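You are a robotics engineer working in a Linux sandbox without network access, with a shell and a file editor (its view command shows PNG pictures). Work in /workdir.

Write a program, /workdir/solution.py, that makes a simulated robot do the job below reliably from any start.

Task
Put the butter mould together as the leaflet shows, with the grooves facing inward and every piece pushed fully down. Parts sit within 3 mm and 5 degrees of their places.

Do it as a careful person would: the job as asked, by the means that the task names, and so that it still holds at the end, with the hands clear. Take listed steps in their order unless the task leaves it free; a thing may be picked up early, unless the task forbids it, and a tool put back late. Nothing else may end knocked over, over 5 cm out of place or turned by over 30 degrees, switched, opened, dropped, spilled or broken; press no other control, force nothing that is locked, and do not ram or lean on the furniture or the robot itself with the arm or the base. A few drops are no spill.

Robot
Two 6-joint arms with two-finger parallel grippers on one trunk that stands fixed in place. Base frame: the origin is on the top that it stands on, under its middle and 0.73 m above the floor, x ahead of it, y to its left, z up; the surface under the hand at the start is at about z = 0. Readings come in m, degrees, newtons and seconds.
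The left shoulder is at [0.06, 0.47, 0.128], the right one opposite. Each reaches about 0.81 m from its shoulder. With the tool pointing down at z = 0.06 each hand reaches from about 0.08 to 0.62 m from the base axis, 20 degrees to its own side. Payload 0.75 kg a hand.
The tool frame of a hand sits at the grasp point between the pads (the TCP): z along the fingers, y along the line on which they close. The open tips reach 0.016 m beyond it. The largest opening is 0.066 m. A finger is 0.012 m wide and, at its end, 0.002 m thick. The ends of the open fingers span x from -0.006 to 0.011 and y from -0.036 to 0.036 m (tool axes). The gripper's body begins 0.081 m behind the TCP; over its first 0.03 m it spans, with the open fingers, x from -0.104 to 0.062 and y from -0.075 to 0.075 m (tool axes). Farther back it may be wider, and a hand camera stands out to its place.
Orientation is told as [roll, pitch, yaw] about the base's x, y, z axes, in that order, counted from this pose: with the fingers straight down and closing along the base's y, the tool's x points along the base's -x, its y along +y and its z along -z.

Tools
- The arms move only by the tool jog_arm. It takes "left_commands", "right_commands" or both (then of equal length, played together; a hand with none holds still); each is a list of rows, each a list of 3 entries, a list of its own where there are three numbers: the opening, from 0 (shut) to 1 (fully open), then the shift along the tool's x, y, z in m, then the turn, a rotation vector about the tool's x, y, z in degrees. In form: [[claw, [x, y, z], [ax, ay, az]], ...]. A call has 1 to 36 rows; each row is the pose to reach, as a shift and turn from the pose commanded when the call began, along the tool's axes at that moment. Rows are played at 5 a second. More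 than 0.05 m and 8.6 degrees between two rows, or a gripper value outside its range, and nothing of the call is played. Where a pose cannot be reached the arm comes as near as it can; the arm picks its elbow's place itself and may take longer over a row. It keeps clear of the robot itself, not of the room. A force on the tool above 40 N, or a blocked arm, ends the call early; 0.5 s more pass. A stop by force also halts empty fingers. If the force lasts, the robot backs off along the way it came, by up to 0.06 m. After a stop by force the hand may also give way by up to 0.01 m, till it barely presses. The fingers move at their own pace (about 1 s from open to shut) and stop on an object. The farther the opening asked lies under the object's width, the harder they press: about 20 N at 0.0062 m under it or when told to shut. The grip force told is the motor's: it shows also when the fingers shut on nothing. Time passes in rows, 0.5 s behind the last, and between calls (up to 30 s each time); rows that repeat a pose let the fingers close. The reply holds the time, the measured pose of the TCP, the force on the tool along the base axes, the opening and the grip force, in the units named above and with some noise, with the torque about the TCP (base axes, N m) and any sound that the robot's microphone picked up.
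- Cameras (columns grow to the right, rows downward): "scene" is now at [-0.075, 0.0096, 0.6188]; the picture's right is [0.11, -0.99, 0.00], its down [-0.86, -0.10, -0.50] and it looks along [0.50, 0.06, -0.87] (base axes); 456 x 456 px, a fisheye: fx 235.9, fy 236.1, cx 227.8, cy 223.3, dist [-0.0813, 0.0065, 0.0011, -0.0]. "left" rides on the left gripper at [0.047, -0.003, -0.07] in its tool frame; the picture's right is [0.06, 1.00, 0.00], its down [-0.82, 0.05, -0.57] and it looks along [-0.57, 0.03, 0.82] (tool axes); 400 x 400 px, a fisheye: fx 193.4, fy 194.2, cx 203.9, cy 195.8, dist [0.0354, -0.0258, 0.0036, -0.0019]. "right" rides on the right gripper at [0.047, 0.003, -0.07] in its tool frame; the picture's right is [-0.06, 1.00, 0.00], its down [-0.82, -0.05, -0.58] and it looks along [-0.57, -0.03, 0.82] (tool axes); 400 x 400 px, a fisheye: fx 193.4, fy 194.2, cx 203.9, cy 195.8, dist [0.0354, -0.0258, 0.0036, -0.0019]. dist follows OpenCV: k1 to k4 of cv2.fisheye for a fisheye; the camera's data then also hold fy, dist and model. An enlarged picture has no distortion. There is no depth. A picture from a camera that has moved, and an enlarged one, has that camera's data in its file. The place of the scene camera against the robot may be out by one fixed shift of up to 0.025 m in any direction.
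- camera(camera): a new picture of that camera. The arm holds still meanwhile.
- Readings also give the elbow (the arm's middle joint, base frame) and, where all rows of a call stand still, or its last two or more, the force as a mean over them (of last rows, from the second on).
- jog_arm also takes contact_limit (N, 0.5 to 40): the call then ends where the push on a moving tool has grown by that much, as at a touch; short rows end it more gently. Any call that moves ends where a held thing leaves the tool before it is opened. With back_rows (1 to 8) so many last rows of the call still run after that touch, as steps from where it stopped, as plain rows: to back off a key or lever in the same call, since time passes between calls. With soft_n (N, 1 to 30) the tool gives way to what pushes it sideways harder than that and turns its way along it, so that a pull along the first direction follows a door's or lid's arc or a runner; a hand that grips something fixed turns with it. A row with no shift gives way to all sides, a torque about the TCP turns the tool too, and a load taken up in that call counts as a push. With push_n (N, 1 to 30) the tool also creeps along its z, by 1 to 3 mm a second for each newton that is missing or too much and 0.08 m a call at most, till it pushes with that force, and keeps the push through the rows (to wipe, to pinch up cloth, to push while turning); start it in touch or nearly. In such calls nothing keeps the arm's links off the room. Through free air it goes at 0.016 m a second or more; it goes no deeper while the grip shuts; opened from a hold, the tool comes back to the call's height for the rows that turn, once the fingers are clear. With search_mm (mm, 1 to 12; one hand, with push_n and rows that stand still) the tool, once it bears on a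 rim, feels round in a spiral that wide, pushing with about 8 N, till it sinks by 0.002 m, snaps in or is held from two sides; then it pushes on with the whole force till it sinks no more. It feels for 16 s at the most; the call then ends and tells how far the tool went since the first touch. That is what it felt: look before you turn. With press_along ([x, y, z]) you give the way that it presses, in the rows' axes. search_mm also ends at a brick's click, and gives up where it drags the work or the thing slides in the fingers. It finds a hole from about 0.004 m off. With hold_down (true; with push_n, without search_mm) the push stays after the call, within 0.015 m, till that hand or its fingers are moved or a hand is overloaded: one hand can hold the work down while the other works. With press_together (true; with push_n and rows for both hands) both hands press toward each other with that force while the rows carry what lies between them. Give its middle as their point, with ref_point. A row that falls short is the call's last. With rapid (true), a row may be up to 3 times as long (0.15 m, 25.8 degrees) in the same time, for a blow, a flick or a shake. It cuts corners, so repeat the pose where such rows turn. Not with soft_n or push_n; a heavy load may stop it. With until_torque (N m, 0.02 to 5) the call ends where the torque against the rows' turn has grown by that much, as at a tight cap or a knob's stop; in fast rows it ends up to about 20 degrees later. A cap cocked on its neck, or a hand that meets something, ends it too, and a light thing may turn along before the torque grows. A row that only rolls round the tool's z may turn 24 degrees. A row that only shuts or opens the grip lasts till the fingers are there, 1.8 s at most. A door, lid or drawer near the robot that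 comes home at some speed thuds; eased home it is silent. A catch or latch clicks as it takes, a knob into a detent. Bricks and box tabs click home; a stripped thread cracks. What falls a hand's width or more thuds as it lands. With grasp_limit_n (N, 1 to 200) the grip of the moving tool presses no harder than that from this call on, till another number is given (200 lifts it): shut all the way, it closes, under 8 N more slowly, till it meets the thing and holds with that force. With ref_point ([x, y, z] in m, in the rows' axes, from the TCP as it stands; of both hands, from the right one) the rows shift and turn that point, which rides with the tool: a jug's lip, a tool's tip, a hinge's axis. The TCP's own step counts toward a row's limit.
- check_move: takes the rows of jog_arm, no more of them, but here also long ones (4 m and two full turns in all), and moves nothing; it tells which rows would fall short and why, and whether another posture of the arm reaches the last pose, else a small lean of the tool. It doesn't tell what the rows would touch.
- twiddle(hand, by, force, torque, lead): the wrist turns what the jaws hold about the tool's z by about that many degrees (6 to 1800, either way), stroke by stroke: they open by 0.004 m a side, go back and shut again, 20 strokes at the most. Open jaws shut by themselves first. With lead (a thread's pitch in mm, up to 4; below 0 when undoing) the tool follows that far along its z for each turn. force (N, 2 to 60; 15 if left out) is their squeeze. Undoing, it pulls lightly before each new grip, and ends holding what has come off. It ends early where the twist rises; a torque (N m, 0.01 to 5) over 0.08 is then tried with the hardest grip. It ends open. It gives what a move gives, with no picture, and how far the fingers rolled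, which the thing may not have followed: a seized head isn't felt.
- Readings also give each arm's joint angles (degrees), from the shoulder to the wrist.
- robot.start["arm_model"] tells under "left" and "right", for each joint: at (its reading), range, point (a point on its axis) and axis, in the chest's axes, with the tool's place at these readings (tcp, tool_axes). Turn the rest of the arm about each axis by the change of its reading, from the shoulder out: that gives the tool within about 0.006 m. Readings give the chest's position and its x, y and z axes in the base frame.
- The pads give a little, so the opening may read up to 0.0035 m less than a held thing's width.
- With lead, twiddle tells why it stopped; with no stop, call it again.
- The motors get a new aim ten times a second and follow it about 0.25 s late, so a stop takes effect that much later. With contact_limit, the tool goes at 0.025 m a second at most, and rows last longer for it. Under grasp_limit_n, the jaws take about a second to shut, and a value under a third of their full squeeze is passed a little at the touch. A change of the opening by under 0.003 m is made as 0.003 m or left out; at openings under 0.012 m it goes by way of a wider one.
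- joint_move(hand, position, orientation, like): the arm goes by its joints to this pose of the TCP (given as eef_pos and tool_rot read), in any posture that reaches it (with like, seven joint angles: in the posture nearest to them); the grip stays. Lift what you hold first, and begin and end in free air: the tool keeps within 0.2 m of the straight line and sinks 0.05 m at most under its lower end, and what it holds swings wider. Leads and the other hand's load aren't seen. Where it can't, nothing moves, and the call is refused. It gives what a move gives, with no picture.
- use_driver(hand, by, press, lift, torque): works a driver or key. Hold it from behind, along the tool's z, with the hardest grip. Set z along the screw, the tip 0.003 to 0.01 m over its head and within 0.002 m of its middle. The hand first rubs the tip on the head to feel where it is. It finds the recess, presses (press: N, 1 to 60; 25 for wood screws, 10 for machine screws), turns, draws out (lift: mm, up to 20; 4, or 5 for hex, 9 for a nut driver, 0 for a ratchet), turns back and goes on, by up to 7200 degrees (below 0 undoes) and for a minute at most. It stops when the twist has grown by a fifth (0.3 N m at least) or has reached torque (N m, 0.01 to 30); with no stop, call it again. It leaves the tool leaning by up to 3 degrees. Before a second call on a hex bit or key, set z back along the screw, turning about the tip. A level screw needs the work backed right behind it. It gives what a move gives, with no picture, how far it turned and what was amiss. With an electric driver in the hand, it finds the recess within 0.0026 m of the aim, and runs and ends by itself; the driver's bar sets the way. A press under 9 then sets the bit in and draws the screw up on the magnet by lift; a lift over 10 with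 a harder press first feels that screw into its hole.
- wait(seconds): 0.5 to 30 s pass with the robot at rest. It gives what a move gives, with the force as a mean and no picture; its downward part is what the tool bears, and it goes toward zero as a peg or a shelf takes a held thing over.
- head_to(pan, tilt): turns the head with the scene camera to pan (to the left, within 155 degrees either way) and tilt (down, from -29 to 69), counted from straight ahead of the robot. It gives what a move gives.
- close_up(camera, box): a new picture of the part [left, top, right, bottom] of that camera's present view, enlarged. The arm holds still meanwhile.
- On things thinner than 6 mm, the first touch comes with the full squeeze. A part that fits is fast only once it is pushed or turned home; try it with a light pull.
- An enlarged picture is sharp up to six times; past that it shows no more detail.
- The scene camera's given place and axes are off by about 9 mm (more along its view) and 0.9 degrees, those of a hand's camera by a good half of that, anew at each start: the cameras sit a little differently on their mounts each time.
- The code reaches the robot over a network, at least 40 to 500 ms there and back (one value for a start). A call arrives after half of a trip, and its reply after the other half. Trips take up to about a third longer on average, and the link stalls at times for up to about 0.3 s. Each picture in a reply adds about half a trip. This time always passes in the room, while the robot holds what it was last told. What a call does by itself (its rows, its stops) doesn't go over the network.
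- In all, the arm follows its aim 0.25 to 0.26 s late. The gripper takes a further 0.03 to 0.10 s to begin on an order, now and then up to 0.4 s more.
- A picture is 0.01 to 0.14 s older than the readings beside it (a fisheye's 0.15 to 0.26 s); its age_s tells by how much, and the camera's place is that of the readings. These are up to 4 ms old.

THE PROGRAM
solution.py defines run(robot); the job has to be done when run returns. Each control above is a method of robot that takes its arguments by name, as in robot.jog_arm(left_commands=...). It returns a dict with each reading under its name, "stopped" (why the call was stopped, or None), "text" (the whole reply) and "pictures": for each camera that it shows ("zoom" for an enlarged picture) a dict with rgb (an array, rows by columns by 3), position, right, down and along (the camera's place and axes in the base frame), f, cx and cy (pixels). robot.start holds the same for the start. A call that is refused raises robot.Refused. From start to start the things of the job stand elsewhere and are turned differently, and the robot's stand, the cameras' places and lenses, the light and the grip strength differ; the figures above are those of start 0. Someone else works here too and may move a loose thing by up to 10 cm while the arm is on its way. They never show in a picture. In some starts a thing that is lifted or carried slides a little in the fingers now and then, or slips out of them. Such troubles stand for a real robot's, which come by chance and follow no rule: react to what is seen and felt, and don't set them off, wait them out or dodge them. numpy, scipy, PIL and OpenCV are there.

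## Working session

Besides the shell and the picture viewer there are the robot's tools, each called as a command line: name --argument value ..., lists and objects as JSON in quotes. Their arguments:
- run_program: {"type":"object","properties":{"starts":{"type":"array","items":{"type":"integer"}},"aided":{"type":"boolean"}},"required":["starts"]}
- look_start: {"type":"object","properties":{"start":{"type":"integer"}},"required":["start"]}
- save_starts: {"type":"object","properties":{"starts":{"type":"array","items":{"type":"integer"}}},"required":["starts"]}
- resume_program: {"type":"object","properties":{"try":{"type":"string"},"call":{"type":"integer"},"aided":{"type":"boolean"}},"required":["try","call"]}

Start 0 reads:
time_s: 0.0
left_eef_pos: [0.3717, 0.4276, 0.2913]
left_tool_rot: [0.1, 1.1, 0.1]
left_force: [-0.1, -0.6, 0.2]
left_wrist_torque: [-0.02, 0.02, 0.0]
left_opening: 0.0661
left_grip_force: 0.0
left_joint angles: [7.7, -6.6, 0.0, 85.4, 0.1, 102.3, 7.7]
left_elbow: [0.0839, 0.4671, 0.433]
right_eef_pos: [0.2874, -0.0007, 0.2167]
right_tool_rot: [-1.2, 0.7, 0.5]
right_force: [0.6, 1.6, 0.9]
right_wrist_torque: [0.01, 0.0, -0.01]
right_opening: 0.0661
right_grip_force: 0.1
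right_joint angles: [64.1, 42.3, 0.0, 27.0, 0.1, 112.2, 63.6]
right_elbow: [0.167, -0.2491, 0.31]
chest position: [0.0, 0.0001, 0.128]
chest axes: [[1.0, 0.0004, 0.0], [-0.0004, 1.0, 0.0], [0.0, 0.0, 1.0]]
head pan, tilt: [6.5, 60.0]
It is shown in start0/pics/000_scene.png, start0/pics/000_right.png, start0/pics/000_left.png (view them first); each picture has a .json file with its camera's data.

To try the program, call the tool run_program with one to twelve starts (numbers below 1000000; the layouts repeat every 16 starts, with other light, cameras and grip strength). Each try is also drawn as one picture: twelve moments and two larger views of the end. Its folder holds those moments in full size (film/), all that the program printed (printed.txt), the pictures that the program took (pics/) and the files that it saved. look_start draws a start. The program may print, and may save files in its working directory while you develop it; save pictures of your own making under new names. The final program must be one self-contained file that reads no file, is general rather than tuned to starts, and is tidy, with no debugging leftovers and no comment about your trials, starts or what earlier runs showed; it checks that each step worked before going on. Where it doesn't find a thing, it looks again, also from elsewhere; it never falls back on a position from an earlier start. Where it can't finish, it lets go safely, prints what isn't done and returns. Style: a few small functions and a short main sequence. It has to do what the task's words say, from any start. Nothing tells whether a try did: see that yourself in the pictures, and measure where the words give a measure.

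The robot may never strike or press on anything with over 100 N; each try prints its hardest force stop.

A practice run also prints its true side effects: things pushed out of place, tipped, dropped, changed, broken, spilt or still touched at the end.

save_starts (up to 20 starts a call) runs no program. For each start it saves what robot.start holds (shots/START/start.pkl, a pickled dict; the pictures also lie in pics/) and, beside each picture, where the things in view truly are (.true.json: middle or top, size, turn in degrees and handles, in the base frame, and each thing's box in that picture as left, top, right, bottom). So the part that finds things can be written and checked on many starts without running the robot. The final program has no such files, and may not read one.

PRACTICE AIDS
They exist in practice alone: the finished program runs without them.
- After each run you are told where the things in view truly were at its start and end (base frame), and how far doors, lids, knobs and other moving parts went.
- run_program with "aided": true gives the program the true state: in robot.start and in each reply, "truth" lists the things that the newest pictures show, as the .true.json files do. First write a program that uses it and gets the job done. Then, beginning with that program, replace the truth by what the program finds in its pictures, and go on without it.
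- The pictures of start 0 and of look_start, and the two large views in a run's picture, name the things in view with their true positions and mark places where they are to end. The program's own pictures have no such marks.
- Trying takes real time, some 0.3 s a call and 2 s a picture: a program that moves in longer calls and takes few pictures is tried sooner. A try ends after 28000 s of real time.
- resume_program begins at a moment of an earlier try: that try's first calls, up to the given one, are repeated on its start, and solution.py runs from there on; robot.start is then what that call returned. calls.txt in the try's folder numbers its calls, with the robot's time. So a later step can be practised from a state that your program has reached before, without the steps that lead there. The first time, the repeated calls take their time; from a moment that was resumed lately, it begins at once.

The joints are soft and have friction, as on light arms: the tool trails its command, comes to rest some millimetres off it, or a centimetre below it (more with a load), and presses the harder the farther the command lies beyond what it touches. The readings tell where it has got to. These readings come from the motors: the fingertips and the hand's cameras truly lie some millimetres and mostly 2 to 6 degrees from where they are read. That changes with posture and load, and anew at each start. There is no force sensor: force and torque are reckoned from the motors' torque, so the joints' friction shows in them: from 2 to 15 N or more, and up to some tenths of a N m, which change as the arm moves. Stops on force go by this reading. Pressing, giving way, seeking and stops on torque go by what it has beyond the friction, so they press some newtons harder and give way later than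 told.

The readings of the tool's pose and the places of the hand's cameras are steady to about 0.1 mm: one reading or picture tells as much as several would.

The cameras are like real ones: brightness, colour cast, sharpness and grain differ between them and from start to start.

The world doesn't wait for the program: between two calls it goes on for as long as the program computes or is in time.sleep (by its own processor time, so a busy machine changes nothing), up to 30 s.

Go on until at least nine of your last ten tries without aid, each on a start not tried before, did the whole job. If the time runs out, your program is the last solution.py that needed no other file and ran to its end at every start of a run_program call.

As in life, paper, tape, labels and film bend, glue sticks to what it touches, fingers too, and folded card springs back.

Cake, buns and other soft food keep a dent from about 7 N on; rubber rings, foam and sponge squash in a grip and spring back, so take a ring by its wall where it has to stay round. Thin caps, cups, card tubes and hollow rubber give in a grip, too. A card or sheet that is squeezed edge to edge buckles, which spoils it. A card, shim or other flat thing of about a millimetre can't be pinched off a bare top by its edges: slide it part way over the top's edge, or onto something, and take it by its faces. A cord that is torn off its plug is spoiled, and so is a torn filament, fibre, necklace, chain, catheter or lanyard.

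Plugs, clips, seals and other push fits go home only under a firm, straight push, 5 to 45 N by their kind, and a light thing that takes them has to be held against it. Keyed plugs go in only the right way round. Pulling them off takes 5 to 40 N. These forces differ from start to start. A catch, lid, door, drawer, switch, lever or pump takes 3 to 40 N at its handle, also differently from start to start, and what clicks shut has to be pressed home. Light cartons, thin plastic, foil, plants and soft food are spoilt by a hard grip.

```bash
cd /workdir; ls -laR . | head -50; cat start0/pics/*.json; nproc; free -g; python3 -c "import numpy, scipy, cv2, PIL; print(numpy.__version__, scipy.__version__, cv2.__version__, PIL.__version__)"
```

```text
.:
total 16
drwxr-xr-x  4 agent agent 4096 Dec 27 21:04 .
drwxr-xr-x 22 root  root  4096 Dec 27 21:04 ..
drwxr-xr-x  2 agent agent 4096 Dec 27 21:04 pics
drwxr-xr-x  3 agent agent 4096 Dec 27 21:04 start0

./pics:
total 8
drwxr-xr-x 2 agent agent 4096 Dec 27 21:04 .
drwxr-xr-x 4 agent agent 4096 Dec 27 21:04 ..

./start0:
total 12
drwxr-xr-x 3 agent agent 4096 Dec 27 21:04 .
drwxr-xr-x 4 agent agent 4096 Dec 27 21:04 ..
drwxr-xr-x 2 agent agent 4096 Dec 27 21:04 pics

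./start0/pics:
total 748
drwxr-xr-x 2 agent agent   4096 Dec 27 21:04 .
drwxr-xr-x 3 agent agent   4096 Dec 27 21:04 ..
-rw-r--r-- 1 agent agent    273 Jan  1  1970 000_left.json
-rw-r--r-- 1 agent agent 210839 Jan  1  1970 000_left.png
-rw-r--r-- 1 agent agent    275 Jan  1  1970 000_right.json
-rw-r--r-- 1 agent agent 207310 Jan  1  1970 000_right.png
-rw-r--r-- 1 agent agent    271 Jan  1  1970 000_scene.json
-rw-r--r-- 1 agent agent 321586 Jan  1  1970 000_scene.png
{"position": [0.3254, 0.4243, 0.3632], "right": [-0.0611, 0.9981, 0.0028], "down": [0.828, 0.0491, 0.5585], "along": [0.5572, 0.0365, -0.8295], "f": 193.4, "cx": 203.9, "cy": 195.8, "fy": 194.2, "dist": [0.0354, -0.0258, 0.0036, -0.0019], "model": "fisheye", "age_s": 0.23}{"position": [0.2403, 0.004, 0.2867], "right": [0.0503, 0.9985, -0.0211], "down": [0.8239, -0.0295, 0.566], "along": [0.5645, -0.0459, -0.8242], "f": 193.4, "cx": 203.9, "cy": 195.8, "fy": 194.2, "dist": [0.0354, -0.0258, 0.0036, -0.0019], "model": "fisheye", "age_s": 0.179}{"position": [-0.075, 0.0096, 0.6188], "right": [0.1132, -0.9936, 0.0], "down": [-0.8605, -0.098, -0.4999], "along": [0.4967, 0.0566, -0.8661], "f": 235.9, "cx": 227.8, "cy": 223.3, "fy": 236.1, "dist": [-0.0813, 0.0065, 0.0011, -0.0], "model": "fisheye", "age_s": 0.201}2
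               total        used        free      shared  buff/cache   available
Mem:               3           0           3           0           0           3
Swap:              0           0           0
2.3.5 1.16.1 4.12.0 12.3.0
```

View /workdir/start0/pics/000_scene.png

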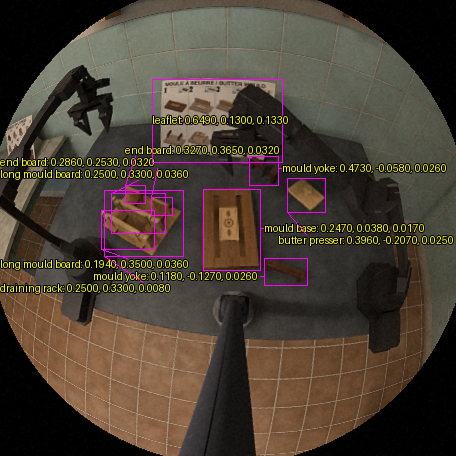

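View /workdir/start0/pics/000_right.png

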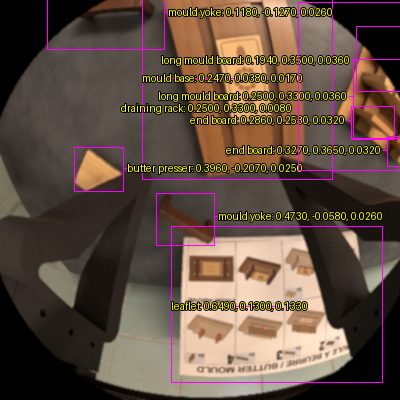

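View /workdir/start0/pics/000_left.png

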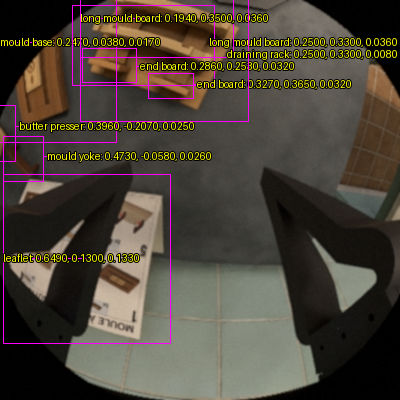

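save_starts --starts '[0,1,2,3,4,5,6,7,8,9,10,11,12,13,14,15]'

```text
shots/0: start.pkl, pics/000_scene.true.json, pics/000_right.true.json, pics/000_left.true.json
shots/1: start.pkl, pics/000_scene.true.json, pics/000_right.true.json, pics/000_left.true.json
shots/2: start.pkl, pics/000_scene.true.json, pics/000_right.true.json, pics/000_left.true.json
shots/3: start.pkl, pics/000_scene.true.json, pics/000_right.true.json, pics/000_left.true.json
shots/4: start.pkl, pics/000_scene.true.json, pics/000_right.true.json, pics/000_left.true.json
shots/5: start.pkl, pics/000_scene.true.json, pics/000_right.true.json, pics/000_left.true.json
shots/6: start.pkl, pics/000_scene.true.json, pics/000_right.true.json, pics/000_left.true.json
shots/7: start.pkl, pics/000_scene.true.json, pics/000_right.true.json, pics/000_left.true.json
shots/8: start.pkl, pics/000_scene.true.json, pics/000_right.true.json, pics/000_left.true.json
shots/9: start.pkl, pics/000_scene.true.json, pics/000_right.true.json, pics/000_left.true.json
shots/10: start.pkl, pics/000_scene.true.json, pics/000_right.true.json, pics/000_left.true.json
shots/11: start.pkl, pics/000_scene.true.json, pics/000_right.true.json, pics/000_left.true.json
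shots/12: start.pkl, pics/000_scene.true.json, pics/000_right.true.json, pics/000_left.true.json
shots/13: start.pkl, pics/000_scene.true.json, pics/000_right.true.json, pics/000_left.true.json
shots/14: start.pkl, pics/000_scene.true.json, pics/000_right.true.json, pics/000_left.true.json
shots/15: start.pkl, pics/000_scene.true.json, pics/000_right.true.json, pics/000_left.true.json
```

```bash
cd /workdir; ls -R shots/0; cat shots/0/pics/000_scene.true.json; echo; python3 -c "
import pickle
d=pickle.load(open('shots/0/start.pkl','rb'))
for k,v in d.items():
    if k=='pictures':
        for c,p in v.items(): print(c,{a:(b if a!='rgb' else b.shape) for a,b in p.items()})
    else: print(k,':',v)
"
```

```text
shots/0:
pics
start.pkl

shots/0/pics:
000_left.json
000_left.png
000_left.true.json
000_right.json
000_right.png
000_right.true.json
000_scene.json
000_scene.png
000_scene.true.json
{"time_s": 0.0, "things": [{"name": "mould base", "centre": [0.247, 0.038, 0.017], "size": [0.26, 0.15, 0.034], "yaw": -171.0, "tilt": 0, "foot_top_z": [0.0, 0.034], "box": [203, 189, 260, 270]}, {"name": "long mould board", "centre": [0.25, 0.33, 0.036], "size": [0.204, 0.014, 0.06], "yaw": -110.0, "tilt": 0, "foot_top_z": [0.006, 0.066], "box": [111, 193, 165, 233]}, {"name": "end board", "centre": [0.286, 0.253, 0.032], "size": [0.064, 0.01, 0.052], "yaw": -110.0, "tilt": 0, "foot_top_z": [0.006, 0.058], "box": [151, 197, 172, 215]}, {"name": "mould yoke", "centre": [0.473, -0.058, 0.026], "size": [0.018, 0.11, 0.051], "yaw": 139.0, "tilt": 0, "foot_top_z": [0.0, 0.051], "box": [249, 156, 278, 185]}, {"name": "long mould board", "centre": [0.194, 0.35, 0.036], "size": [0.204, 0.014, 0.06], "yaw": -110.0, "tilt": 0, "foot_top_z": [0.006, 0.066], "box": [101, 210, 154, 249]}, {"name":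 "end board", "centre": [0.327, 0.365, 0.032], "size": [0.064, 0.01, 0.052], "yaw": -110.0, "tilt": 0, "foot_top_z": [0.006, 0.058], "box": [125, 185, 145, 203]}, {"name": "mould yoke", "centre": [0.118, -0.127, 0.026], "size": [0.018, 0.11, 0.051], "yaw": -17.0, "tilt": 0, "foot_top_z": [0.0, 0.051], "box": [264, 258, 307, 285]}, {"name": "butter presser", "centre": [0.396, -0.207, 0.025], "size": [0.107, 0.083, 0.05], "yaw": 45.0, "tilt": 0, "foot_top_z": [0.0, 0.05], "box": [287, 178, 325, 212]}, {"name": "draining rack", "centre": [0.25, 0.33, 0.008], "size": [0.23, 0.17, 0.016], "yaw": -110.0, "tilt": 0, "foot_top_z": [0.0, 0.016], "box": [104, 190, 183, 256]}, {"name": "leaflet", "centre": [0.649, 0.13, 0.133], "size": [0.42, 0.193, 0.265], "yaw": -92.0, "tilt": 0, "foot_top_z": [0.0, 0.265], "box": [152, 79, 282, 162]}]}
stopped : None
text : time_s: 0.0
left_eef_pos: [0.3717, 0.4276, 0.2913]
left_tool_rot: [0.1, 1.1, 0.1]
left_force: [-0.1, -0.6, 0.2]
left_wrist_torque: [-0.02, 0.02, 0.0]
left_opening: 0.0661
left_grip_force: 0.0
left_joint angles: [7.7, -6.6, 0.0, 85.4, 0.1, 102.3, 7.7]
left_elbow: [0.0839, 0.4671, 0.433]
right_eef_pos: [0.2874, -0.0007, 0.2167]
right_tool_rot: [-1.2, 0.7, 0.5]
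right_force: [0.6, 1.6, 0.9]
right_wrist_torque: [0.01, 0.0, -0.01]
right_opening: 0.0661
right_grip_force: 0.1
right_joint angles: [64.1, 42.3, 0.0, 27.0, 0.1, 112.2, 63.6]
right_elbow: [0.167, -0.2491, 0.31]
chest position: [0.0, 0.0001, 0.128]
chest axes: [[1.0, 0.0004, 0.0], [-0.0004, 1.0, 0.0], [0.0, 0.0, 1.0]]
head pan, tilt: [6.5, 60.0]
time_s : 0.0
left_eef_pos : [0.3717, 0.4276, 0.2913]
left_tool_rot : [0.1, 1.1, 0.1]
left_force : [-0.1, -0.6, 0.2]
left_wrist_torque : [-0.02, 0.02, 0.0]
left_opening : 0.0661
left_grip_force : 0.0
left_joint angles : [7.7, -6.6, 0.0, 85.4, 0.1, 102.3, 7.7]
left_elbow : [0.0839, 0.4671, 0.433]
right_eef_pos : [0.2874, -0.0007, 0.2167]
right_tool_rot : [-1.2, 0.7, 0.5]
right_force : [0.6, 1.6, 0.9]
right_wrist_torque : [0.01, 0.0, -0.01]
right_opening : 0.0661
right_grip_force : 0.1
right_joint angles : [64.1, 42.3, 0.0, 27.0, 0.1, 112.2, 63.6]
right_elbow : [0.167, -0.2491, 0.31]
chest position : [0.0, 0.0001, 0.128]
chest axes : [[1.0, 0.0004, 0.0], [-0.0004, 1.0, 0.0], [0.0, 0.0, 1.0]]
head pan, tilt : [6.5, 60.0]
scene {'position': array([-0.075 ,  0.0096,  0.6188]), 'right': array([ 0.1132, -0.9936,  0.    ]), 'down': array([-0.8605, -0.098 , -0.4999]), 'along': array([ 0.4967,  0.0566, -0.8661]), 'f': 235.9, 'cx': 227.8, 'cy': 223.3, 'fy': 236.1, 'dist': array([-0.0813,  0.0065,  0.0011, -0.    ]), 'model': 'fisheye', 'age_s': 0.201, 'rgb': (456, 456, 3)}
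right {'position': array([0.2403, 0.004 , 0.2867]), 'right': array([ 0.0503,  0.9985, -0.0211]), 'down': array([ 0.8239, -0.0295,  0.566 ]), 'along': array([ 0.5645, -0.0459, -0.8242]), 'f': 193.4, 'cx': 203.9, 'cy': 195.8, 'fy': 194.2, 'dist': array([ 0.0354, -0.0258,  0.0036, -0.0019]), 'model': 'fisheye', 'age_s': 0.179, 'rgb': (400, 400, 3)}
left {'position': array([0.3254, 0.4243, 0.3632]), 'right': array([-0.0611,  0.9981,  0.0028]), 'down': array([0.828 , 0.0491, 0.5585]), 'along': array([ 0.5572,  0.0365, -0.8295]), 'f': 193.4, 'cx': 203.9, 'cy': 195.8, 'fy': 194.2, 'dist': array([ 0.0354, -0.0258,  0.0036, -0.0019]), 'model': 'fisheye', 'age_s': 0.23, 'rgb': (400, 400, 3)}
arm_model : {'left': {'at': [7.69, -6.63, 0.0, 85.45, 0.09, 102.34, 7.7], 'range': [[-175.0, 175.0], [-104.0, 70.0], [0.0, 0.0], [2.0, 178.0], [-175.0, 175.0], [-105.0, 126.0], [-175.0, 175.0]], 'point': [[0.06, 0.47, -0.048], [0.06, 0.47, 0.0], [0.06, 0.47, 0.0], [0.0843, 0.4667, 0.3049], [0.2787, 0.4405, 0.3437], [0.376, 0.4273, 0.3631], [0.3738, 0.4274, 0.2584]], 'axis': [[0.0, 0.0, -1.0], [0.1339, 0.991, 0.0], [0.0, 0.0, 0.0], [0.1339, 0.991, 0.0], [-0.9722, 0.1313, -0.1939], [0.1342, 0.991, -0.0016], [0.0203, -0.0011, 0.9998]], 'slides': [False, False, False, False, False, False, False], 'tcp': [0.372, 0.4276, 0.1634], 'tool_axes': [[-0.9998, -0.0007, 0.0195], [-0.0007, 1.0, 0.0012], [-0.0195, 0.0011, -0.9998]]}, 'right': {'at': [64.12, 42.26, 0.0, 26.99, 0.1, 112.15, 63.6], 'range': [[-175.0, 175.0], [-104.0, 70.0], [0.0, 0.0], [2.0, 178.0], [-175.0, 175.0], [-105.0, 126.0], [-175.0, 175.0]], 'point': [[0.06, -0.47, -0.048], [0.06, -0.47, 0.0], [0.06, -0.47, 0.0], [0.1673, -0.2488, 0.182], [0.249, -0.0806, 0.2528], [0.2898, 0.0036, 0.2883], [0.2885, 0.0013, 0.1836]], 'axis': [[0.0, 0.0,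 1.0], [-0.8997, 0.4365, 0.0], [0.0, 0.0, 0.0], [-0.8997, 0.4365, 0.0], [0.4082, 0.8414, 0.3542], [-0.9, 0.436, 0.0017], [-0.0122, -0.0214, -0.9997]], 'slides': [False, False, False, False, False, False, False], 'tcp': [0.2874, -0.0007, 0.0886], 'tool_axes': [[-0.9999, -0.0088, 0.0116], [-0.009, 0.9997, -0.0213], [-0.0114, -0.0214, -0.9997]]}}
```

```bash
cd /workdir; python3 -c "
import pickle, numpy as np
from PIL import Image
ims=[pickle.load(open(f'shots/{i}/start.pkl','rb'))['pictures']['scene']['rgb'] for i in range(16)]
for k in range(2):
    rows=[np.hstack([im[40:340,20:436] for im in ims[k*8+r*4:k*8+r*4+4]]) for r in range(2)]
    Image.fromarray(np.vstack(rows)).save(f'/tmp/sheet{k}.png')
"
```

```text
(no output)
```

View /tmp/sheet0.png

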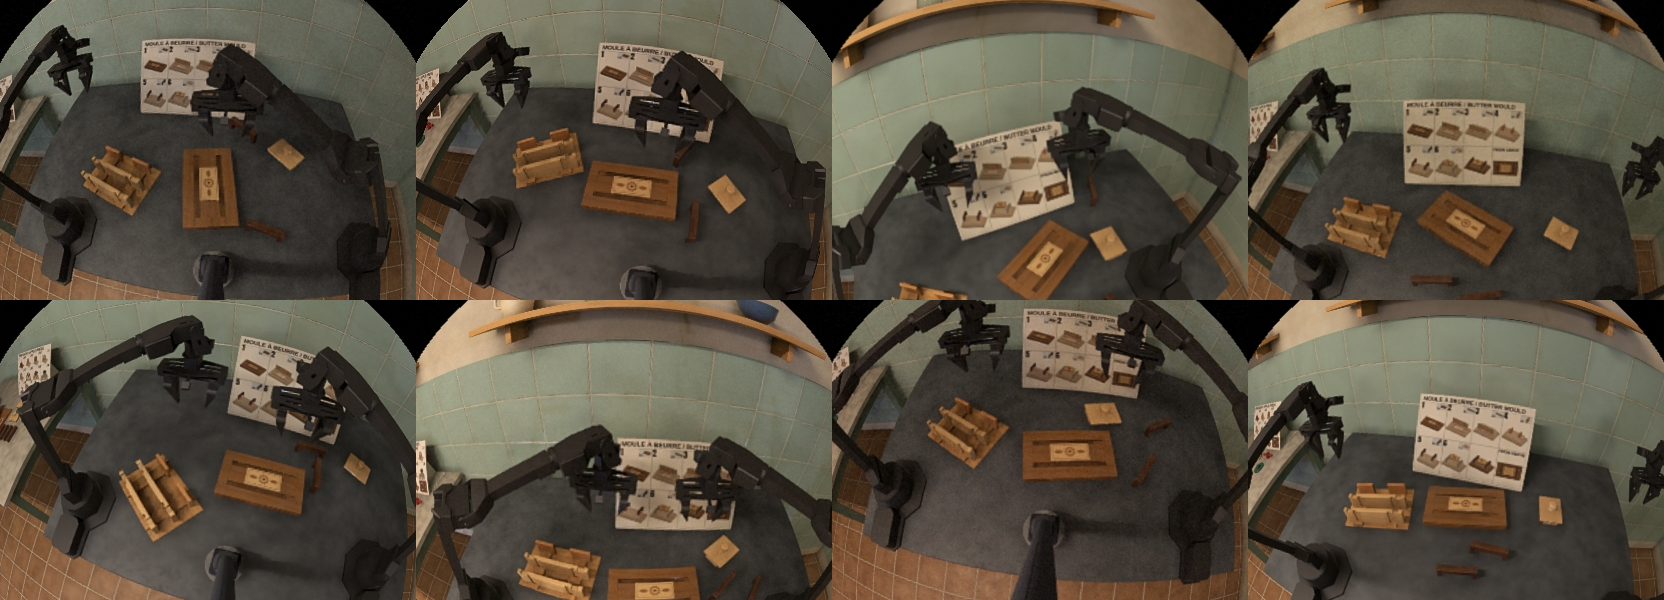

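View /tmp/sheet1.png

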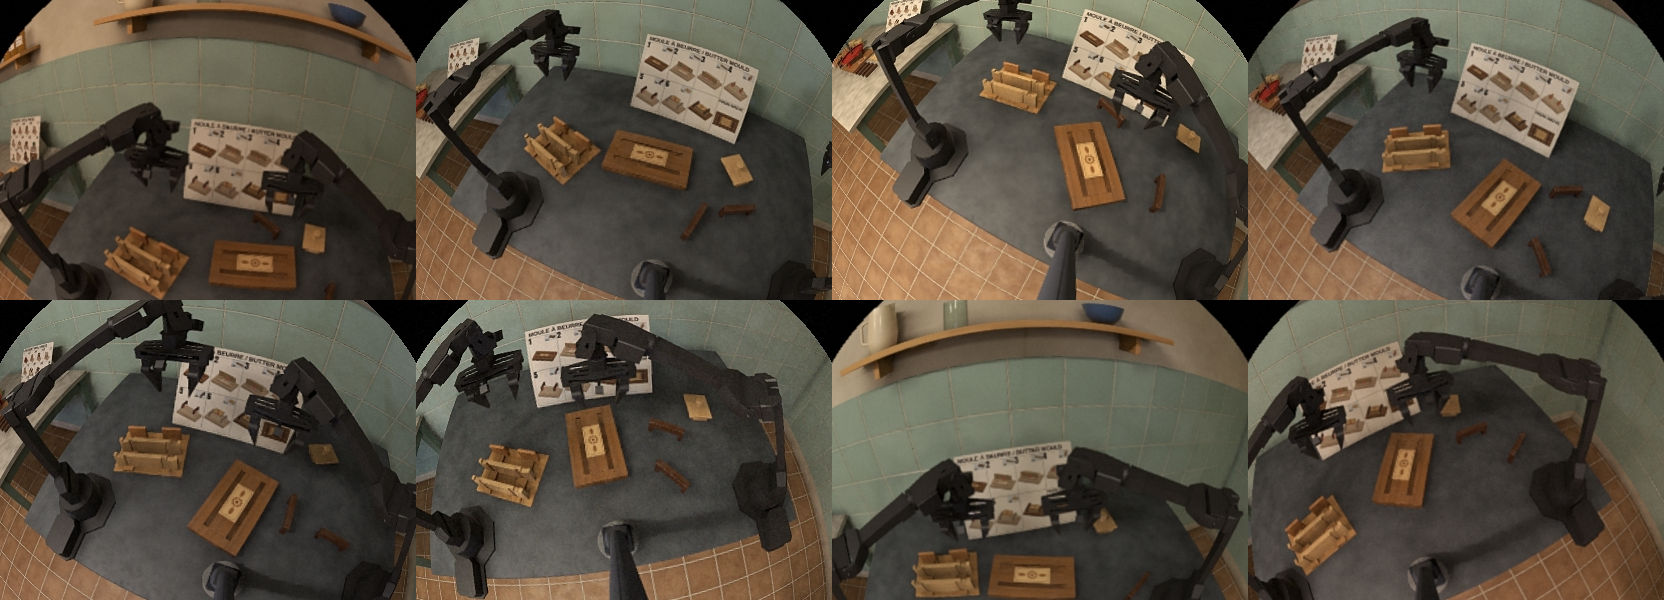

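```bash
cd /workdir; python3 -c "
import json,pickle
for i in range(16):
    T={}
    for c in ['scene','left','right']:
        for t in json.load(open(f'shots/{i}/pics/000_{c}.true.json'))['things']:
            T[(t['name'],tuple(t['centre']))]=t
    d=pickle.load(open(f'shots/{i}/start.pkl','rb'))
    print('---',i,d['left_eef_pos'],d['right_eef_pos'],d['head pan, tilt'],d['pictures']['scene']['position'],d['chest position'])
    for k in sorted(T):
        t=T[k]; print('  ',t['name'],t['centre'],t['size'],t['yaw'],t['tilt'], [ (a,b) for a,b in t.items() if a not in ('name','centre','size','yaw','tilt','box','foot_top_z')] or '')
"
```

```text
--- 0 [0.3717, 0.4276, 0.2913] [0.2874, -0.0007, 0.2167] [6.5, 60.0] [-0.075   0.0096  0.6188] [0.0, 0.0001, 0.128]
   butter presser [0.396, -0.207, 0.025] [0.107, 0.083, 0.05] 45.0 0 
   draining rack [0.25, 0.33, 0.008] [0.23, 0.17, 0.016] -110.0 0 
   end board [0.286, 0.253, 0.032] [0.064, 0.01, 0.052] -110.0 0 
   end board [0.327, 0.365, 0.032] [0.064, 0.01, 0.052] -110.0 0 
   leaflet [0.649, 0.13, 0.133] [0.42, 0.193, 0.265] -92.0 0 
   long mould board [0.194, 0.35, 0.036] [0.204, 0.014, 0.06] -110.0 0 
   long mould board [0.25, 0.33, 0.036] [0.204, 0.014, 0.06] -110.0 0 
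   mould base [0.247, 0.038, 0.017] [0.26, 0.15, 0.034] -171.0 0 
   mould yoke [0.118, -0.127, 0.026] [0.018, 0.11, 0.051] -17.0 0 
   mould yoke [0.473, -0.058, 0.026] [0.018, 0.11, 0.051] 139.0 0 
--- 1 [0.3438, 0.4103, 0.2499] [0.2877, 0.006, 0.2155] [9.5, 60.5] [-0.0766  0.014   0.6181] [0.0001, -0.0001, 0.1279]
   butter presser [0.302, -0.224, 0.025] [0.107, 0.083, 0.05] 41.0 0 
   draining rack [0.334, 0.364, 0.008] [0.23, 0.17, 0.016] -64.0 0 
   end board [0.362, 0.445, 0.032] [0.064, 0.01, 0.052] -64.0 0 
   end board [0.414, 0.337, 0.032] [0.064, 0.01, 0.052] -64.0 0 
   leaflet [0.605, 0.038, 0.133] [0.42, 0.193, 0.265] -92.0 0 
   long mould board [0.28, 0.338, 0.036] [0.204, 0.014, 0.06] -64.0 0 
   long mould board [0.334, 0.365, 0.036] [0.204, 0.014, 0.06] -64.0 0 
   mould base [0.264, 0.068, 0.017] [0.26, 0.15, 0.034] -89.0 0 
   mould yoke [0.19, -0.112, 0.026] [0.018, 0.11, 0.051] -92.0 0 
   mould yoke [0.425, -0.076, 0.026] [0.018, 0.11, 0.051] 62.0 0 
--- 2 [0.3496, 0.0434, 0.2167] [0.3213, -0.2666, 0.2607] [-18.4, 43.2] [-0.0554 -0.0349  0.6477] [-0.0, 0.0001, 0.128]
   butter presser [0.227, -0.37, 0.025] [0.107, 0.083, 0.05] 2.0 0 
   draining rack [0.15, 0.229, 0.008] [0.23, 0.17, 0.016] -110.0 0 
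   end board [0.187, 0.152, 0.032] [0.064, 0.01, 0.052] -110.0 0 
   end board [0.227, 0.265, 0.032] [0.064, 0.01, 0.052] -110.0 0 
   leaflet [0.507, -0.122, 0.133] [0.42, 0.193, 0.265] -84.0 0 
   long mould board [0.094, 0.249, 0.036] [0.204, 0.014, 0.06] -110.0 0 
   long mould board [0.15, 0.229, 0.036] [0.204, 0.014, 0.06] -110.0 0 
   mould base [0.236, -0.158, 0.017] [0.26, 0.15, 0.034] -55.0 0 
   mould yoke [0.01, -0.293, 0.026] [0.018, 0.11, 0.051] -66.0 0 
   mould yoke [0.447, -0.417, 0.026] [0.018, 0.11, 0.051] 71.0 0 
--- 3 [0.3801, 0.4425, 0.2836] [0.3948, -0.4697, 0.202] [10.8, 48.6] [-0.0586  0.0193  0.6377] [0.0002, -0.0001, 0.1281]
   butter presser [0.35, -0.269, 0.025] [0.107, 0.083, 0.05] 63.0 0 
   draining rack [0.267, 0.38, 0.008] [0.23, 0.17, 0.016] -91.0 0 
   end board [0.326, 0.319, 0.032] [0.064, 0.01, 0.052] -91.0 0 
   end board [0.328, 0.439, 0.032] [0.064, 0.01, 0.052] -91.0 0 
   long mould board [0.207, 0.381, 0.036] [0.204, 0.014, 0.06] -91.0 0 
   long mould board [0.267, 0.38, 0.036] [0.204, 0.014, 0.06] -91.0 0 
   mould base [0.333, 0.048, 0.017] [0.26, 0.15, 0.034] -115.0 0 
   mould yoke [0.109, -0.025, 0.026] [0.018, 0.11, 0.051] 17.0 0 
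   mould yoke [0.134, 0.108, 0.026] [0.018, 0.11, 0.051] -169.0 0 
--- 4 [0.3126, 0.1653, 0.2482] [0.2741, -0.0862, 0.2609] [15.9, 63.4] [-0.0835  0.0218  0.6139] [-0.0001, 0.0, 0.128]
   butter presser [0.423, -0.407, 0.025] [0.107, 0.083, 0.05] -116.0 0 
   draining rack [0.148, 0.239, 0.008] [0.23, 0.17, 0.016] -129.0 0 
   end board [0.156, 0.155, 0.032] [0.064, 0.01, 0.052] -129.0 0 
   end board [0.232, 0.248, 0.032] [0.064, 0.01, 0.052] -129.0 0 
   leaflet [0.608, -0.097, 0.133] [0.42, 0.193, 0.265] -92.0 0 
   long mould board [0.101, 0.277, 0.036] [0.204, 0.014, 0.06] -129.0 0 
   long mould board [0.148, 0.239, 0.036] [0.204, 0.014, 0.06] -129.0 0 
   mould base [0.265, -0.05, 0.017] [0.26, 0.15, 0.034] -90.0 0 
   mould yoke [0.332, -0.22, 0.026] [0.018, 0.11, 0.051] -92.0 0 
   mould yoke [0.429, -0.198, 0.026] [0.018, 0.11, 0.051] -178.0 0 
--- 5 [0.3359, 0.1062, 0.2174] [0.3244, -0.1371, 0.218] [4.3, 42.4] [-0.049   0.0084  0.6493] [-0.0001, -0.0001, 0.128]
   butter presser [0.346, -0.27, 0.025] [0.107, 0.083, 0.05] 128.0 0 
   draining rack [0.242, 0.249, 0.008] [0.23, 0.17, 0.016] -96.0 0 
   end board [0.295, 0.183, 0.032] [0.064, 0.01, 0.052] -96.0 0 
   end board [0.307, 0.302, 0.032] [0.064, 0.01, 0.052] -96.0 0 
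   leaflet [0.536, -0.115, 0.133] [0.42, 0.193, 0.265] -88.0 0 
   long mould board [0.182, 0.254, 0.036] [0.204, 0.014, 0.06] -96.0 0 
   long mould board [0.242, 0.249, 0.036] [0.204, 0.014, 0.06] -96.0 0 
   mould base [0.198, -0.041, 0.017] [0.26, 0.15, 0.034] 94.0 0 
   mould yoke [0.18, -0.353, 0.026] [0.018, 0.11, 0.051] 56.0 0 
   mould yoke [0.208, -0.25, 0.026] [0.018, 0.11, 0.051] -135.0 0 
--- 6 [0.3024, 0.1838, 0.2681] [0.322, -0.1442, 0.2561] [6.1, 68.8] [-0.0908  0.0074  0.607 ] [-0.0001, -0.0, 0.128]
   butter presser [0.393, -0.151, 0.025] [0.107, 0.083, 0.05] 105.0 0 
   draining rack [0.283, 0.281, 0.008] [0.23, 0.17, 0.016] -118.0 0 
   end board [0.308, 0.2, 0.032] [0.064, 0.01, 0.052] -118.0 0 
   end board [0.364, 0.306, 0.032] [0.064, 0.01, 0.052] -118.0 0 
   leaflet [0.591, -0.076, 0.133] [0.42, 0.193, 0.265] -87.0 0 
   long mould board [0.23, 0.309, 0.036] [0.204, 0.014, 0.06] -118.0 0 
   long mould board [0.283, 0.281, 0.036] [0.204, 0.014, 0.06] -118.0 0 
   mould base [0.224, -0.048, 0.017] [0.26, 0.15, 0.034] -81.0 0 
   mould yoke [0.2, -0.275, 0.026] [0.018, 0.11, 0.051] 55.0 0 
   mould yoke [0.372, -0.35, 0.026] [0.018, 0.11, 0.051] -149.0 0 
--- 7 [0.3132, 0.4543, 0.2757] [0.3949, -0.4695, 0.2023] [12.1, 46.3] [-0.0559  0.0223  0.6419] [0.0, -0.0001, 0.1278]
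   butter presser [0.458, -0.208, 0.025] [0.107, 0.083, 0.05] -180.0 0 
   draining rack [0.356, 0.374, 0.008] [0.23, 0.17, 0.016] -78.0 0 
   end board [0.402, 0.445, 0.032] [0.064, 0.01, 0.052] -78.0 0 
   end board [0.426, 0.327, 0.032] [0.064, 0.01, 0.052] -78.0 0 
   long mould board [0.297, 0.362, 0.036] [0.204, 0.014, 0.06] -78.0 0 
   long mould board [0.356, 0.374, 0.036] [0.204, 0.014, 0.06] -78.0 0 
   mould base [0.414, 0.084, 0.017] [0.26, 0.15, 0.034] -82.0 0 
   mould yoke [0.18, 0.062, 0.026] [0.018, 0.11, 0.051] -173.0 0 
   mould yoke [0.263, -0.013, 0.026] [0.018, 0.11, 0.051] 176.0 0 
--- 8 [0.3356, 0.2498, 0.259] [0.3442, -0.0696, 0.2167] [11.6, 43.6] [-0.0524  0.0221  0.647 ] [0.0001, -0.0001, 0.1279]
   butter presser [0.433, -0.242, 0.025] [0.107, 0.083, 0.05] 171.0 0 
   draining rack [0.241, 0.301, 0.008] [0.23, 0.17, 0.016] -104.0 0 
   end board [0.284, 0.228, 0.032] [0.064, 0.01, 0.052] -104.0 0 
   end board [0.314, 0.344, 0.032] [0.064, 0.01, 0.052] -104.0 0 
   leaflet [0.635, 0.047, 0.133] [0.42, 0.193, 0.265] -91.0 0 
   long mould board [0.183, 0.316, 0.036] [0.204, 0.014, 0.06] -104.0 0 
   long mould board [0.241, 0.301, 0.036] [0.204, 0.014, 0.06] -104.0 0 
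   mould base [0.297, -0.034, 0.017] [0.26, 0.15, 0.034] -86.0 0 
   mould yoke [0.187, -0.272, 0.026] [0.018, 0.11, 0.051] 74.0 0 
   mould yoke [0.453, -0.059, 0.026] [0.018, 0.11, 0.051] -39.0 0 
--- 9 [0.3897, 0.4259, 0.2473] [0.3948, -0.4698, 0.2021] [21.3, 61.0] [-0.0819  0.0304  0.6174] [0.0, -0.0, 0.1281]
   butter presser [0.417, -0.172, 0.025] [0.107, 0.083, 0.05] 35.0 0 
   draining rack [0.292, 0.414, 0.008] [0.23, 0.17, 0.016] -110.0 0 
   end board [0.327, 0.337, 0.032] [0.064, 0.01, 0.052] -110.0 0 
   end board [0.369, 0.45, 0.032] [0.064, 0.01, 0.052] -110.0 0 
   long mould board [0.235, 0.435, 0.036] [0.204, 0.014, 0.06] -110.0 0 
   long mould board [0.292, 0.414, 0.036] [0.204, 0.014, 0.06] -110.0 0 
   mould base [0.348, 0.119, 0.017] [0.26, 0.15, 0.034] 93.0 0 
   mould yoke [0.186, -0.062, 0.026] [0.018, 0.11, 0.051] -107.0 0 
   mould yoke [0.26, -0.187, 0.026] [0.018, 0.11, 0.051] -159.0 0 
--- 10 [0.4173, 0.3947, 0.2191] [0.2866, -0.0202, 0.2169] [27.3, 68.8] [-0.0981  0.0319  0.6069] [-0.0, 0.0, 0.128]
   butter presser [0.535, -0.281, 0.025] [0.107, 0.083, 0.05] -92.0 0 
   draining rack [0.406, 0.369, 0.008] [0.23, 0.17, 0.016] -88.0 0 
   end board [0.464, 0.431, 0.032] [0.064, 0.01, 0.052] -88.0 0 
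   end board [0.469, 0.311, 0.032] [0.064, 0.01, 0.052] -88.0 0 
   leaflet [0.625, 0.042, 0.133] [0.42, 0.193, 0.265] -91.0 0 
   long mould board [0.346, 0.366, 0.036] [0.204, 0.014, 0.06] -88.0 0 
   long mould board [0.406, 0.369, 0.036] [0.204, 0.014, 0.06] -88.0 0 
   mould base [0.236, 0.034, 0.017] [0.26, 0.15, 0.034] 37.0 0 
   mould yoke [0.246, -0.196, 0.026] [0.018, 0.11, 0.051] -83.0 0 
   mould yoke [0.444, 0.035, 0.026] [0.018, 0.11, 0.051] 155.0 0 
--- 11 [0.3787, 0.3638, 0.2446] [0.395, -0.4696, 0.202] [26.7, 58.7] [-0.0816  0.0394  0.6208] [-0.0, 0.0, 0.1282]
   butter presser [0.351, -0.281, 0.025] [0.107, 0.083, 0.05] -11.0 0 
   draining rack [0.318, 0.38, 0.008] [0.23, 0.17, 0.016] -60.0 0 
   end board [0.34, 0.462, 0.032] [0.064, 0.01, 0.052] -60.0 0 
   end board [0.4, 0.358, 0.032] [0.064, 0.01, 0.052] -60.0 0 
   leaflet [0.618, 0.142, 0.133] [0.42, 0.193, 0.265] -97.0 0 
   long mould board [0.266, 0.35, 0.036] [0.204, 0.014, 0.06] -60.0 0 
   long mould board [0.318, 0.38, 0.036] [0.204, 0.014, 0.06] -60.0 0 
   mould base [0.253, 0.053, 0.017] [0.26, 0.15, 0.034] -16.0 0 
   mould yoke [0.13, -0.118, 0.026] [0.018, 0.11, 0.051] -48.0 0 
   mould yoke [0.369, -0.144, 0.026] [0.018, 0.11, 0.051] -153.0 0 
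--- 12 [0.2811, 0.217, 0.3219] [0.2867, -0.0025, 0.2167] [19.6, 60.7] [-0.0805  0.0284  0.6178] [0.0, 0.0, 0.128]
   butter presser [0.515, -0.224, 0.025] [0.107, 0.083, 0.05] -64.0 0 
   draining rack [0.309, 0.344, 0.008] [0.23, 0.17, 0.016] -76.0 0 
   end board [0.352, 0.416, 0.032] [0.064, 0.01, 0.052] -76.0 0 
   end board [0.381, 0.3, 0.032] [0.064, 0.01, 0.052] -76.0 0 
   leaflet [0.552, 0.127, 0.133] [0.42, 0.193, 0.265] -89.0 0 
   long mould board [0.25, 0.329, 0.036] [0.204, 0.014, 0.06] -76.0 0 
   long mould board [0.309, 0.344, 0.036] [0.204, 0.014, 0.06] -76.0 0 
   mould base [0.216, 0.031, 0.017] [0.26, 0.15, 0.034] -14.0 0 
   mould yoke [0.194, -0.279, 0.026] [0.018, 0.11, 0.051] -12.0 0 
   mould yoke [0.234, -0.121, 0.026] [0.018, 0.11, 0.051] 88.0 0 
--- 13 [0.2841, 0.2115, 0.2963] [0.2866, -0.0143, 0.217] [-10.5, 68.3] [-0.0908 -0.0128  0.6075] [0.0001, -0.0001, 0.1279]
   butter presser [0.4, -0.344, 0.025] [0.107, 0.083, 0.05] 173.0 0 
   draining rack [0.255, 0.308, 0.008] [0.23, 0.17, 0.016] -112.0 0 
   end board [0.289, 0.23, 0.032] [0.064, 0.01, 0.052] -112.0 0 
   end board [0.333, 0.342, 0.032] [0.064, 0.01, 0.052] -112.0 0 
   leaflet [0.595, 0.005, 0.133] [0.42, 0.193, 0.265] -92.0 0 
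   long mould board [0.2, 0.331, 0.036] [0.204, 0.014, 0.06] -112.0 0 
   long mould board [0.255, 0.308, 0.036] [0.204, 0.014, 0.06] -112.0 0 
   mould base [0.3, 0.026, 0.017] [0.26, 0.15, 0.034] 3.0 0 
   mould yoke [0.149, -0.174, 0.026] [0.018, 0.11, 0.051] -52.0 0 
   mould yoke [0.305, -0.199, 0.026] [0.018, 0.11, 0.051] -30.0 0 
--- 14 [0.3369, 0.1047, 0.2177] [0.3153, -0.1569, 0.2185] [-11.3, 38.8] [-0.047  -0.0226  0.6563] [0.0, -0.0001, 0.128]
   butter presser [0.488, -0.345, 0.025] [0.107, 0.083, 0.05] 4.0 0 
   draining rack [0.351, 0.243, 0.008] [0.23, 0.17, 0.016] -89.0 0 
   end board [0.41, 0.305, 0.032] [0.064, 0.01, 0.052] -89.0 0 
   end board [0.413, 0.185, 0.032] [0.064, 0.01, 0.052] -89.0 0 
   leaflet [0.606, -0.047, 0.133] [0.42, 0.193, 0.265] -87.0 0 
   long mould board [0.291, 0.242, 0.036] [0.204, 0.014, 0.06] -89.0 0 
   long mould board [0.351, 0.243, 0.036] [0.204, 0.014, 0.06] -89.0 0 
   mould base [0.302, -0.046, 0.017] [0.26, 0.15, 0.034] -103.0 0 
   mould yoke [0.135, -0.131, 0.026] [0.018, 0.11, 0.051] -134.0 0 
   mould yoke [0.174, -0.355, 0.026] [0.018, 0.11, 0.051] 30.0 0 
--- 15 [0.3333, 0.1145, 0.2173] [0.3228, -0.1406, 0.2182] [-24.5, 60.6] [-0.0831 -0.0352  0.618 ] [0.0001, 0.0002, 0.1279]
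   butter presser [0.55, -0.3, 0.025] [0.107, 0.083, 0.05] -19.0 0 
   draining rack [0.24, 0.287, 0.008] [0.23, 0.17, 0.016] -72.0 0 
   end board [0.278, 0.362, 0.032] [0.064, 0.01, 0.052] -72.0 0 
   end board [0.315, 0.248, 0.032] [0.064, 0.01, 0.052] -72.0 0 
   leaflet [0.643, 0.028, 0.133] [0.42, 0.193, 0.265] -84.0 0 
   long mould board [0.183, 0.268, 0.036] [0.204, 0.014, 0.06] -72.0 0 
   long mould board [0.24, 0.287, 0.036] [0.204, 0.014, 0.06] -72.0 0 
   mould base [0.339, -0.059, 0.017] [0.26, 0.15, 0.034] -30.0 0 
   mould yoke [0.253, -0.414, 0.026] [0.018, 0.11, 0.051] -147.0 0 
   mould yoke [0.368, -0.305, 0.026] [0.018, 0.11, 0.051] 2.0 0 
```

```bash
cd /workdir; cat > solution.py <<'EOF'
import numpy as np
from PIL import Image
def run(robot):
    print(robot.start.keys())
    def cu(name, cam, box):
        r = robot.close_up(camera=cam, box=box)
        p = r['pictures']['zoom']
        print(name, {k:(v if k!='rgb' else v.shape) for k,v in p.items()}, r['time_s'])
        Image.fromarray(p['rgb']).save(name+'.png')
    cu('leaf','scene',[170,130,305,235])
    cu('leaf1','scene',[175,145,240,210])
    cu('leaf2','scene',[235,145,300,210])
    cu('leaf3','scene',[175,170,240,235])
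    cu('leaf4','scene',[235,170,300,235])
    cu('base','scene',[185,215,290,320])
    cu('rack','scene',[90,220,180,310])
    cu('yokes','scene',[175,290,285,380])
    cu('presser','scene',[300,240,370,310])
EOF
```

```text
(no output)
```

run_program --starts '[3]' --aided true

```text
start 3: the program crashed; ended at 0 s after 1 calls; force stops 0; side effects: none; picture: runs/002_start3/film.png
truly, at the start (base frame, m): mould base middle [0.333, 0.048, 0.017], turned -115.0 degrees; long mould board middle [0.267, 0.38, 0.036], turned -91.0 degrees; end board middle [0.326, 0.319, 0.032], turned -91.0 degrees; mould yoke middle [0.109, -0.025, 0.026], turned 17.0 degrees; long mould board middle [0.207, 0.381, 0.036], turned -91.0 degrees; end board middle [0.328, 0.439, 0.032], turned -91.0 degrees; mould yoke middle [0.134, 0.108, 0.026], turned -169.0 degrees; butter presser middle [0.35, -0.269, 0.025], turned 63.0 degrees; draining rack middle [0.267, 0.38, 0.008], turned -91.0 degrees
truly, at the end (base frame, m): mould base middle [0.333, 0.048, 0.017], turned -115.0 degrees; long mould board middle [0.267, 0.38, 0.036], turned -91.0 degrees; end board middle [0.326, 0.319, 0.032], turned -91.0 degrees; mould yoke middle [0.109, -0.025, 0.026], turned 17.0 degrees; long mould board middle [0.207, 0.381, 0.036], turned -91.0 degrees; end board middle [0.328, 0.439, 0.032], turned -91.0 degrees; mould yoke middle [0.134, 0.108, 0.026], turned -169.0 degrees; butter presser middle [0.35, -0.269, 0.025], turned 63.0 degrees; draining rack middle [0.267, 0.38, 0.008], turned -91.0 degrees
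dict_keys(['stopped', 'text', 'time_s', 'left_eef_pos', 'left_tool_rot', 'left_force', 'left_wrist_torque', 'left_opening', 'left_grip_force', 'left_joint angles', 'left_elbow', 'right_eef_pos', 'right_tool_rot', 'right_force', 'right_wrist_torque', 'right_opening', 'right_grip_force', 'right_joint angles', 'right_elbow', 'chest position', 'chest axes', 'head pan, tilt', 'truth', 'pictures', 'arm_model'])
Traceback (most recent call last):
  File "solution.py", line 10, in run
    cu('leaf','scene',[170,130,305,235])
    ~~^^^^^^^^^^^^^^^^^^^^^^^^^^^^^^^^^^
  File "solution.py", line 8, in cu
    print(name, {k:(v if k!='rgb' else v.shape) for k,v in p.items()}, r['time_s'])
                                                                       ~^^^^^^^^^^
KeyError: 'time_s'
```

```bash
cd /workdir; sed -i "s/, r\['time_s'\])/, r.keys(), r['text'])/" solution.py
```

```text
(no output)
```

run_program --starts '[3]' --aided true

```text
start 3: the program ran to its end; ended at 2 s after 9 calls; force stops 0; side effects: none; picture: runs/003_start3/film.png
truly, at the start (base frame, m): mould base middle [0.333, 0.048, 0.017], turned -115.0 degrees; long mould board middle [0.267, 0.38, 0.036], turned -91.0 degrees; end board middle [0.326, 0.319, 0.032], turned -91.0 degrees; mould yoke middle [0.109, -0.025, 0.026], turned 17.0 degrees; long mould board middle [0.207, 0.381, 0.036], turned -91.0 degrees; end board middle [0.328, 0.439, 0.032], turned -91.0 degrees; mould yoke middle [0.134, 0.108, 0.026], turned -169.0 degrees; butter presser middle [0.35, -0.269, 0.025], turned 63.0 degrees; draining rack middle [0.267, 0.38, 0.008], turned -91.0 degrees
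truly, at the end (base frame, m): mould base middle [0.333, 0.048, 0.017], turned -115.0 degrees; long mould board middle [0.267, 0.38, 0.036], turned -91.0 degrees; end board middle [0.326, 0.319, 0.032], turned -91.0 degrees; mould yoke middle [0.109, -0.025, 0.026], turned 17.0 degrees; long mould board middle [0.207, 0.381, 0.036], turned -91.0 degrees; end board middle [0.328, 0.439, 0.032], turned -91.0 degrees; mould yoke middle [0.134, 0.108, 0.026], turned -169.0 degrees; butter presser middle [0.35, -0.269, 0.025], turned 63.0 degrees; draining rack middle [0.267, 0.38, 0.008], turned -91.0 degrees
 an f, cx and cy of its own
leaf3 {'position': array([-0.0586,  0.0193,  0.6377]), 'right': array([ 0.1876, -0.9822,  0.    ]), 'down': array([-0.7369, -0.1408, -0.6612]), 'along': array([ 0.6494,  0.1241, -0.7502]), 'f': 1591.4, 'cx': 371.5, 'cy': 375.3, 'age_s': 0.193, 'rgb': (456, 456, 3)} dict_keys(['stopped', 'text', '6.75 times; it has an f, cx and cy of its own', 'truth', 'pictures']) 6.75 times; it has an f, cx and cy of its own
leaf4 {'position': array([-0.0586,  0.0193,  0.6377]), 'right': array([ 0.1876, -0.9822,  0.    ]), 'down': array([-0.7369, -0.1408, -0.6612]), 'along': array([ 0.6494,  0.1241, -0.7502]), 'f': 1543.3, 'cx': -47.0, 'cy': 373.5, 'age_s': 0.19, 'rgb': (456, 456, 3)} dict_keys(['stopped', 'text', '6.54 times; it has an f, cx and cy of its own', 'truth', 'pictures']) 6.54 times; it has an f, cx and cy of its own
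base {'position': array([-0.0586,  0.0193,  0.6377]), 'right': array([ 0.1876, -0.9822,  0.    ]), 'down': array([-0.7369, -0.1408, -0.6612]), 'along': array([ 0.6494,  0.1241, -0.7502]), 'f': 925.6, 'cx': 183.7, 'cy': 33.4, 'age_s': 0.173, 'rgb': (456, 456, 3)} dict_keys(['stopped', 'text', '3.92 times; it has an f, cx and cy of its own', 'truth', 'pictures']) 3.92 times; it has an f, cx and cy of its own
rack {'position': array([-0.0586,  0.0193,  0.6377]), 'right': array([ 0.1876, -0.9822,  0.    ]), 'down': array([-0.7369, -0.1408, -0.6612]), 'along': array([ 0.6494,  0.1241, -0.7502]), 'f': 852.5, 'cx': 631.5, 'cy': 36.4, 'age_s': 0.18, 'rgb': (456, 456, 3)} dict_keys(['stopped', 'text', '3.61 times; it has an f, cx and cy of its own', 'truth', 'pictures']) 3.61 times; it has an f, cx and cy of its own
yokes {'position': array([-0.0586,  0.0193,  0.6377]), 'right': array([ 0.1876, -0.9822,  0.    ]), 'down': array([-0.7369, -0.1408, -0.6612]), 'along': array([ 0.6494,  0.1241, -0.7502]), 'f': 761.7, 'cx': 218.1, 'cy': -208.7, 'age_s': 0.177, 'rgb': (456, 456, 3)} dict_keys(['stopped', 'text', '3.23 times; it has an f, cx and cy of its own', 'truth', 'pictures']) 3.23 times; it has an f, cx and cy of its own
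presser {'position': array([-0.0586,  0.0193,  0.6377]), 'right': array([ 0.1876, -0.9822,  0.    ]), 'down': array([-0.7369, -0.1408, -0.6612]), 'along': array([ 0.6494,  0.1241, -0.7502]), 'f': 1000.7, 'cx': -319.7, 'cy': -45.5, 'age_s': 0.17, 'rgb': (456, 456, 3)} dict_keys(['stopped', 'text', '4.24 times; it has an f, cx and cy of its own', 'truth', 'pictures']) 4.24 times; it has an f, cx and cy of its own
```

```bash
cd /workdir; ls runs/003_start3 runs/003_start3/*/; cat runs/003_start3/calls.txt; python3 -c "
import numpy as np
from PIL import Image
d='runs/003_start3/'
L=lambda n: np.array(Image.open(d+n+'.png'))
Image.fromarray(np.vstack([np.hstack([L('leaf1'),L('leaf2')]),np.hstack([L('leaf3'),L('leaf4')])])).resize((1368,1368),Image.LANCZOS).save('/tmp/a.png')
Image.fromarray(np.vstack([np.hstack([L('base'),L('rack')]),np.hstack([L('yokes'),L('presser')])])).resize((1368,1368),Image.LANCZOS).save('/tmp/b.png')
"
```

```text
runs/003_start3:
base.png
calls.txt
film
film.png
leaf.png
leaf1.png
leaf2.png
leaf3.png
leaf4.png
pics
presser.png
printed.txt
rack.png
solution.py
yokes.png

runs/003_start3/film/:
00_0s.png
01_0s.png
02_0s.png
03_0s.png
04_0s.png
05_0s.png
06_2s.png
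07_2s.png
08_2s.png
09_2s.png
10_2s.png
11_2s.png

runs/003_start3/pics/:
000_left.json
000_left.png
000_right.json
000_right.png
000_scene.json
000_scene.png
001_zoom.json
001_zoom.png
002_zoom.json
002_zoom.png
003_zoom.json
003_zoom.png
004_zoom.json
004_zoom.png
005_zoom.json
005_zoom.png
006_zoom.json
006_zoom.png
007_zoom.json
007_zoom.png
008_zoom.json
008_zoom.png
009_zoom.json
009_zoom.png
1 0.1 s close_up
2 0.3 s close_up
3 0.5 s close_up
4 0.8 s close_up
5 1.0 s close_up
6 1.3 s close_up
7 1.5 s close_up
8 1.8 s close_up
9 2.0 s close_up
```

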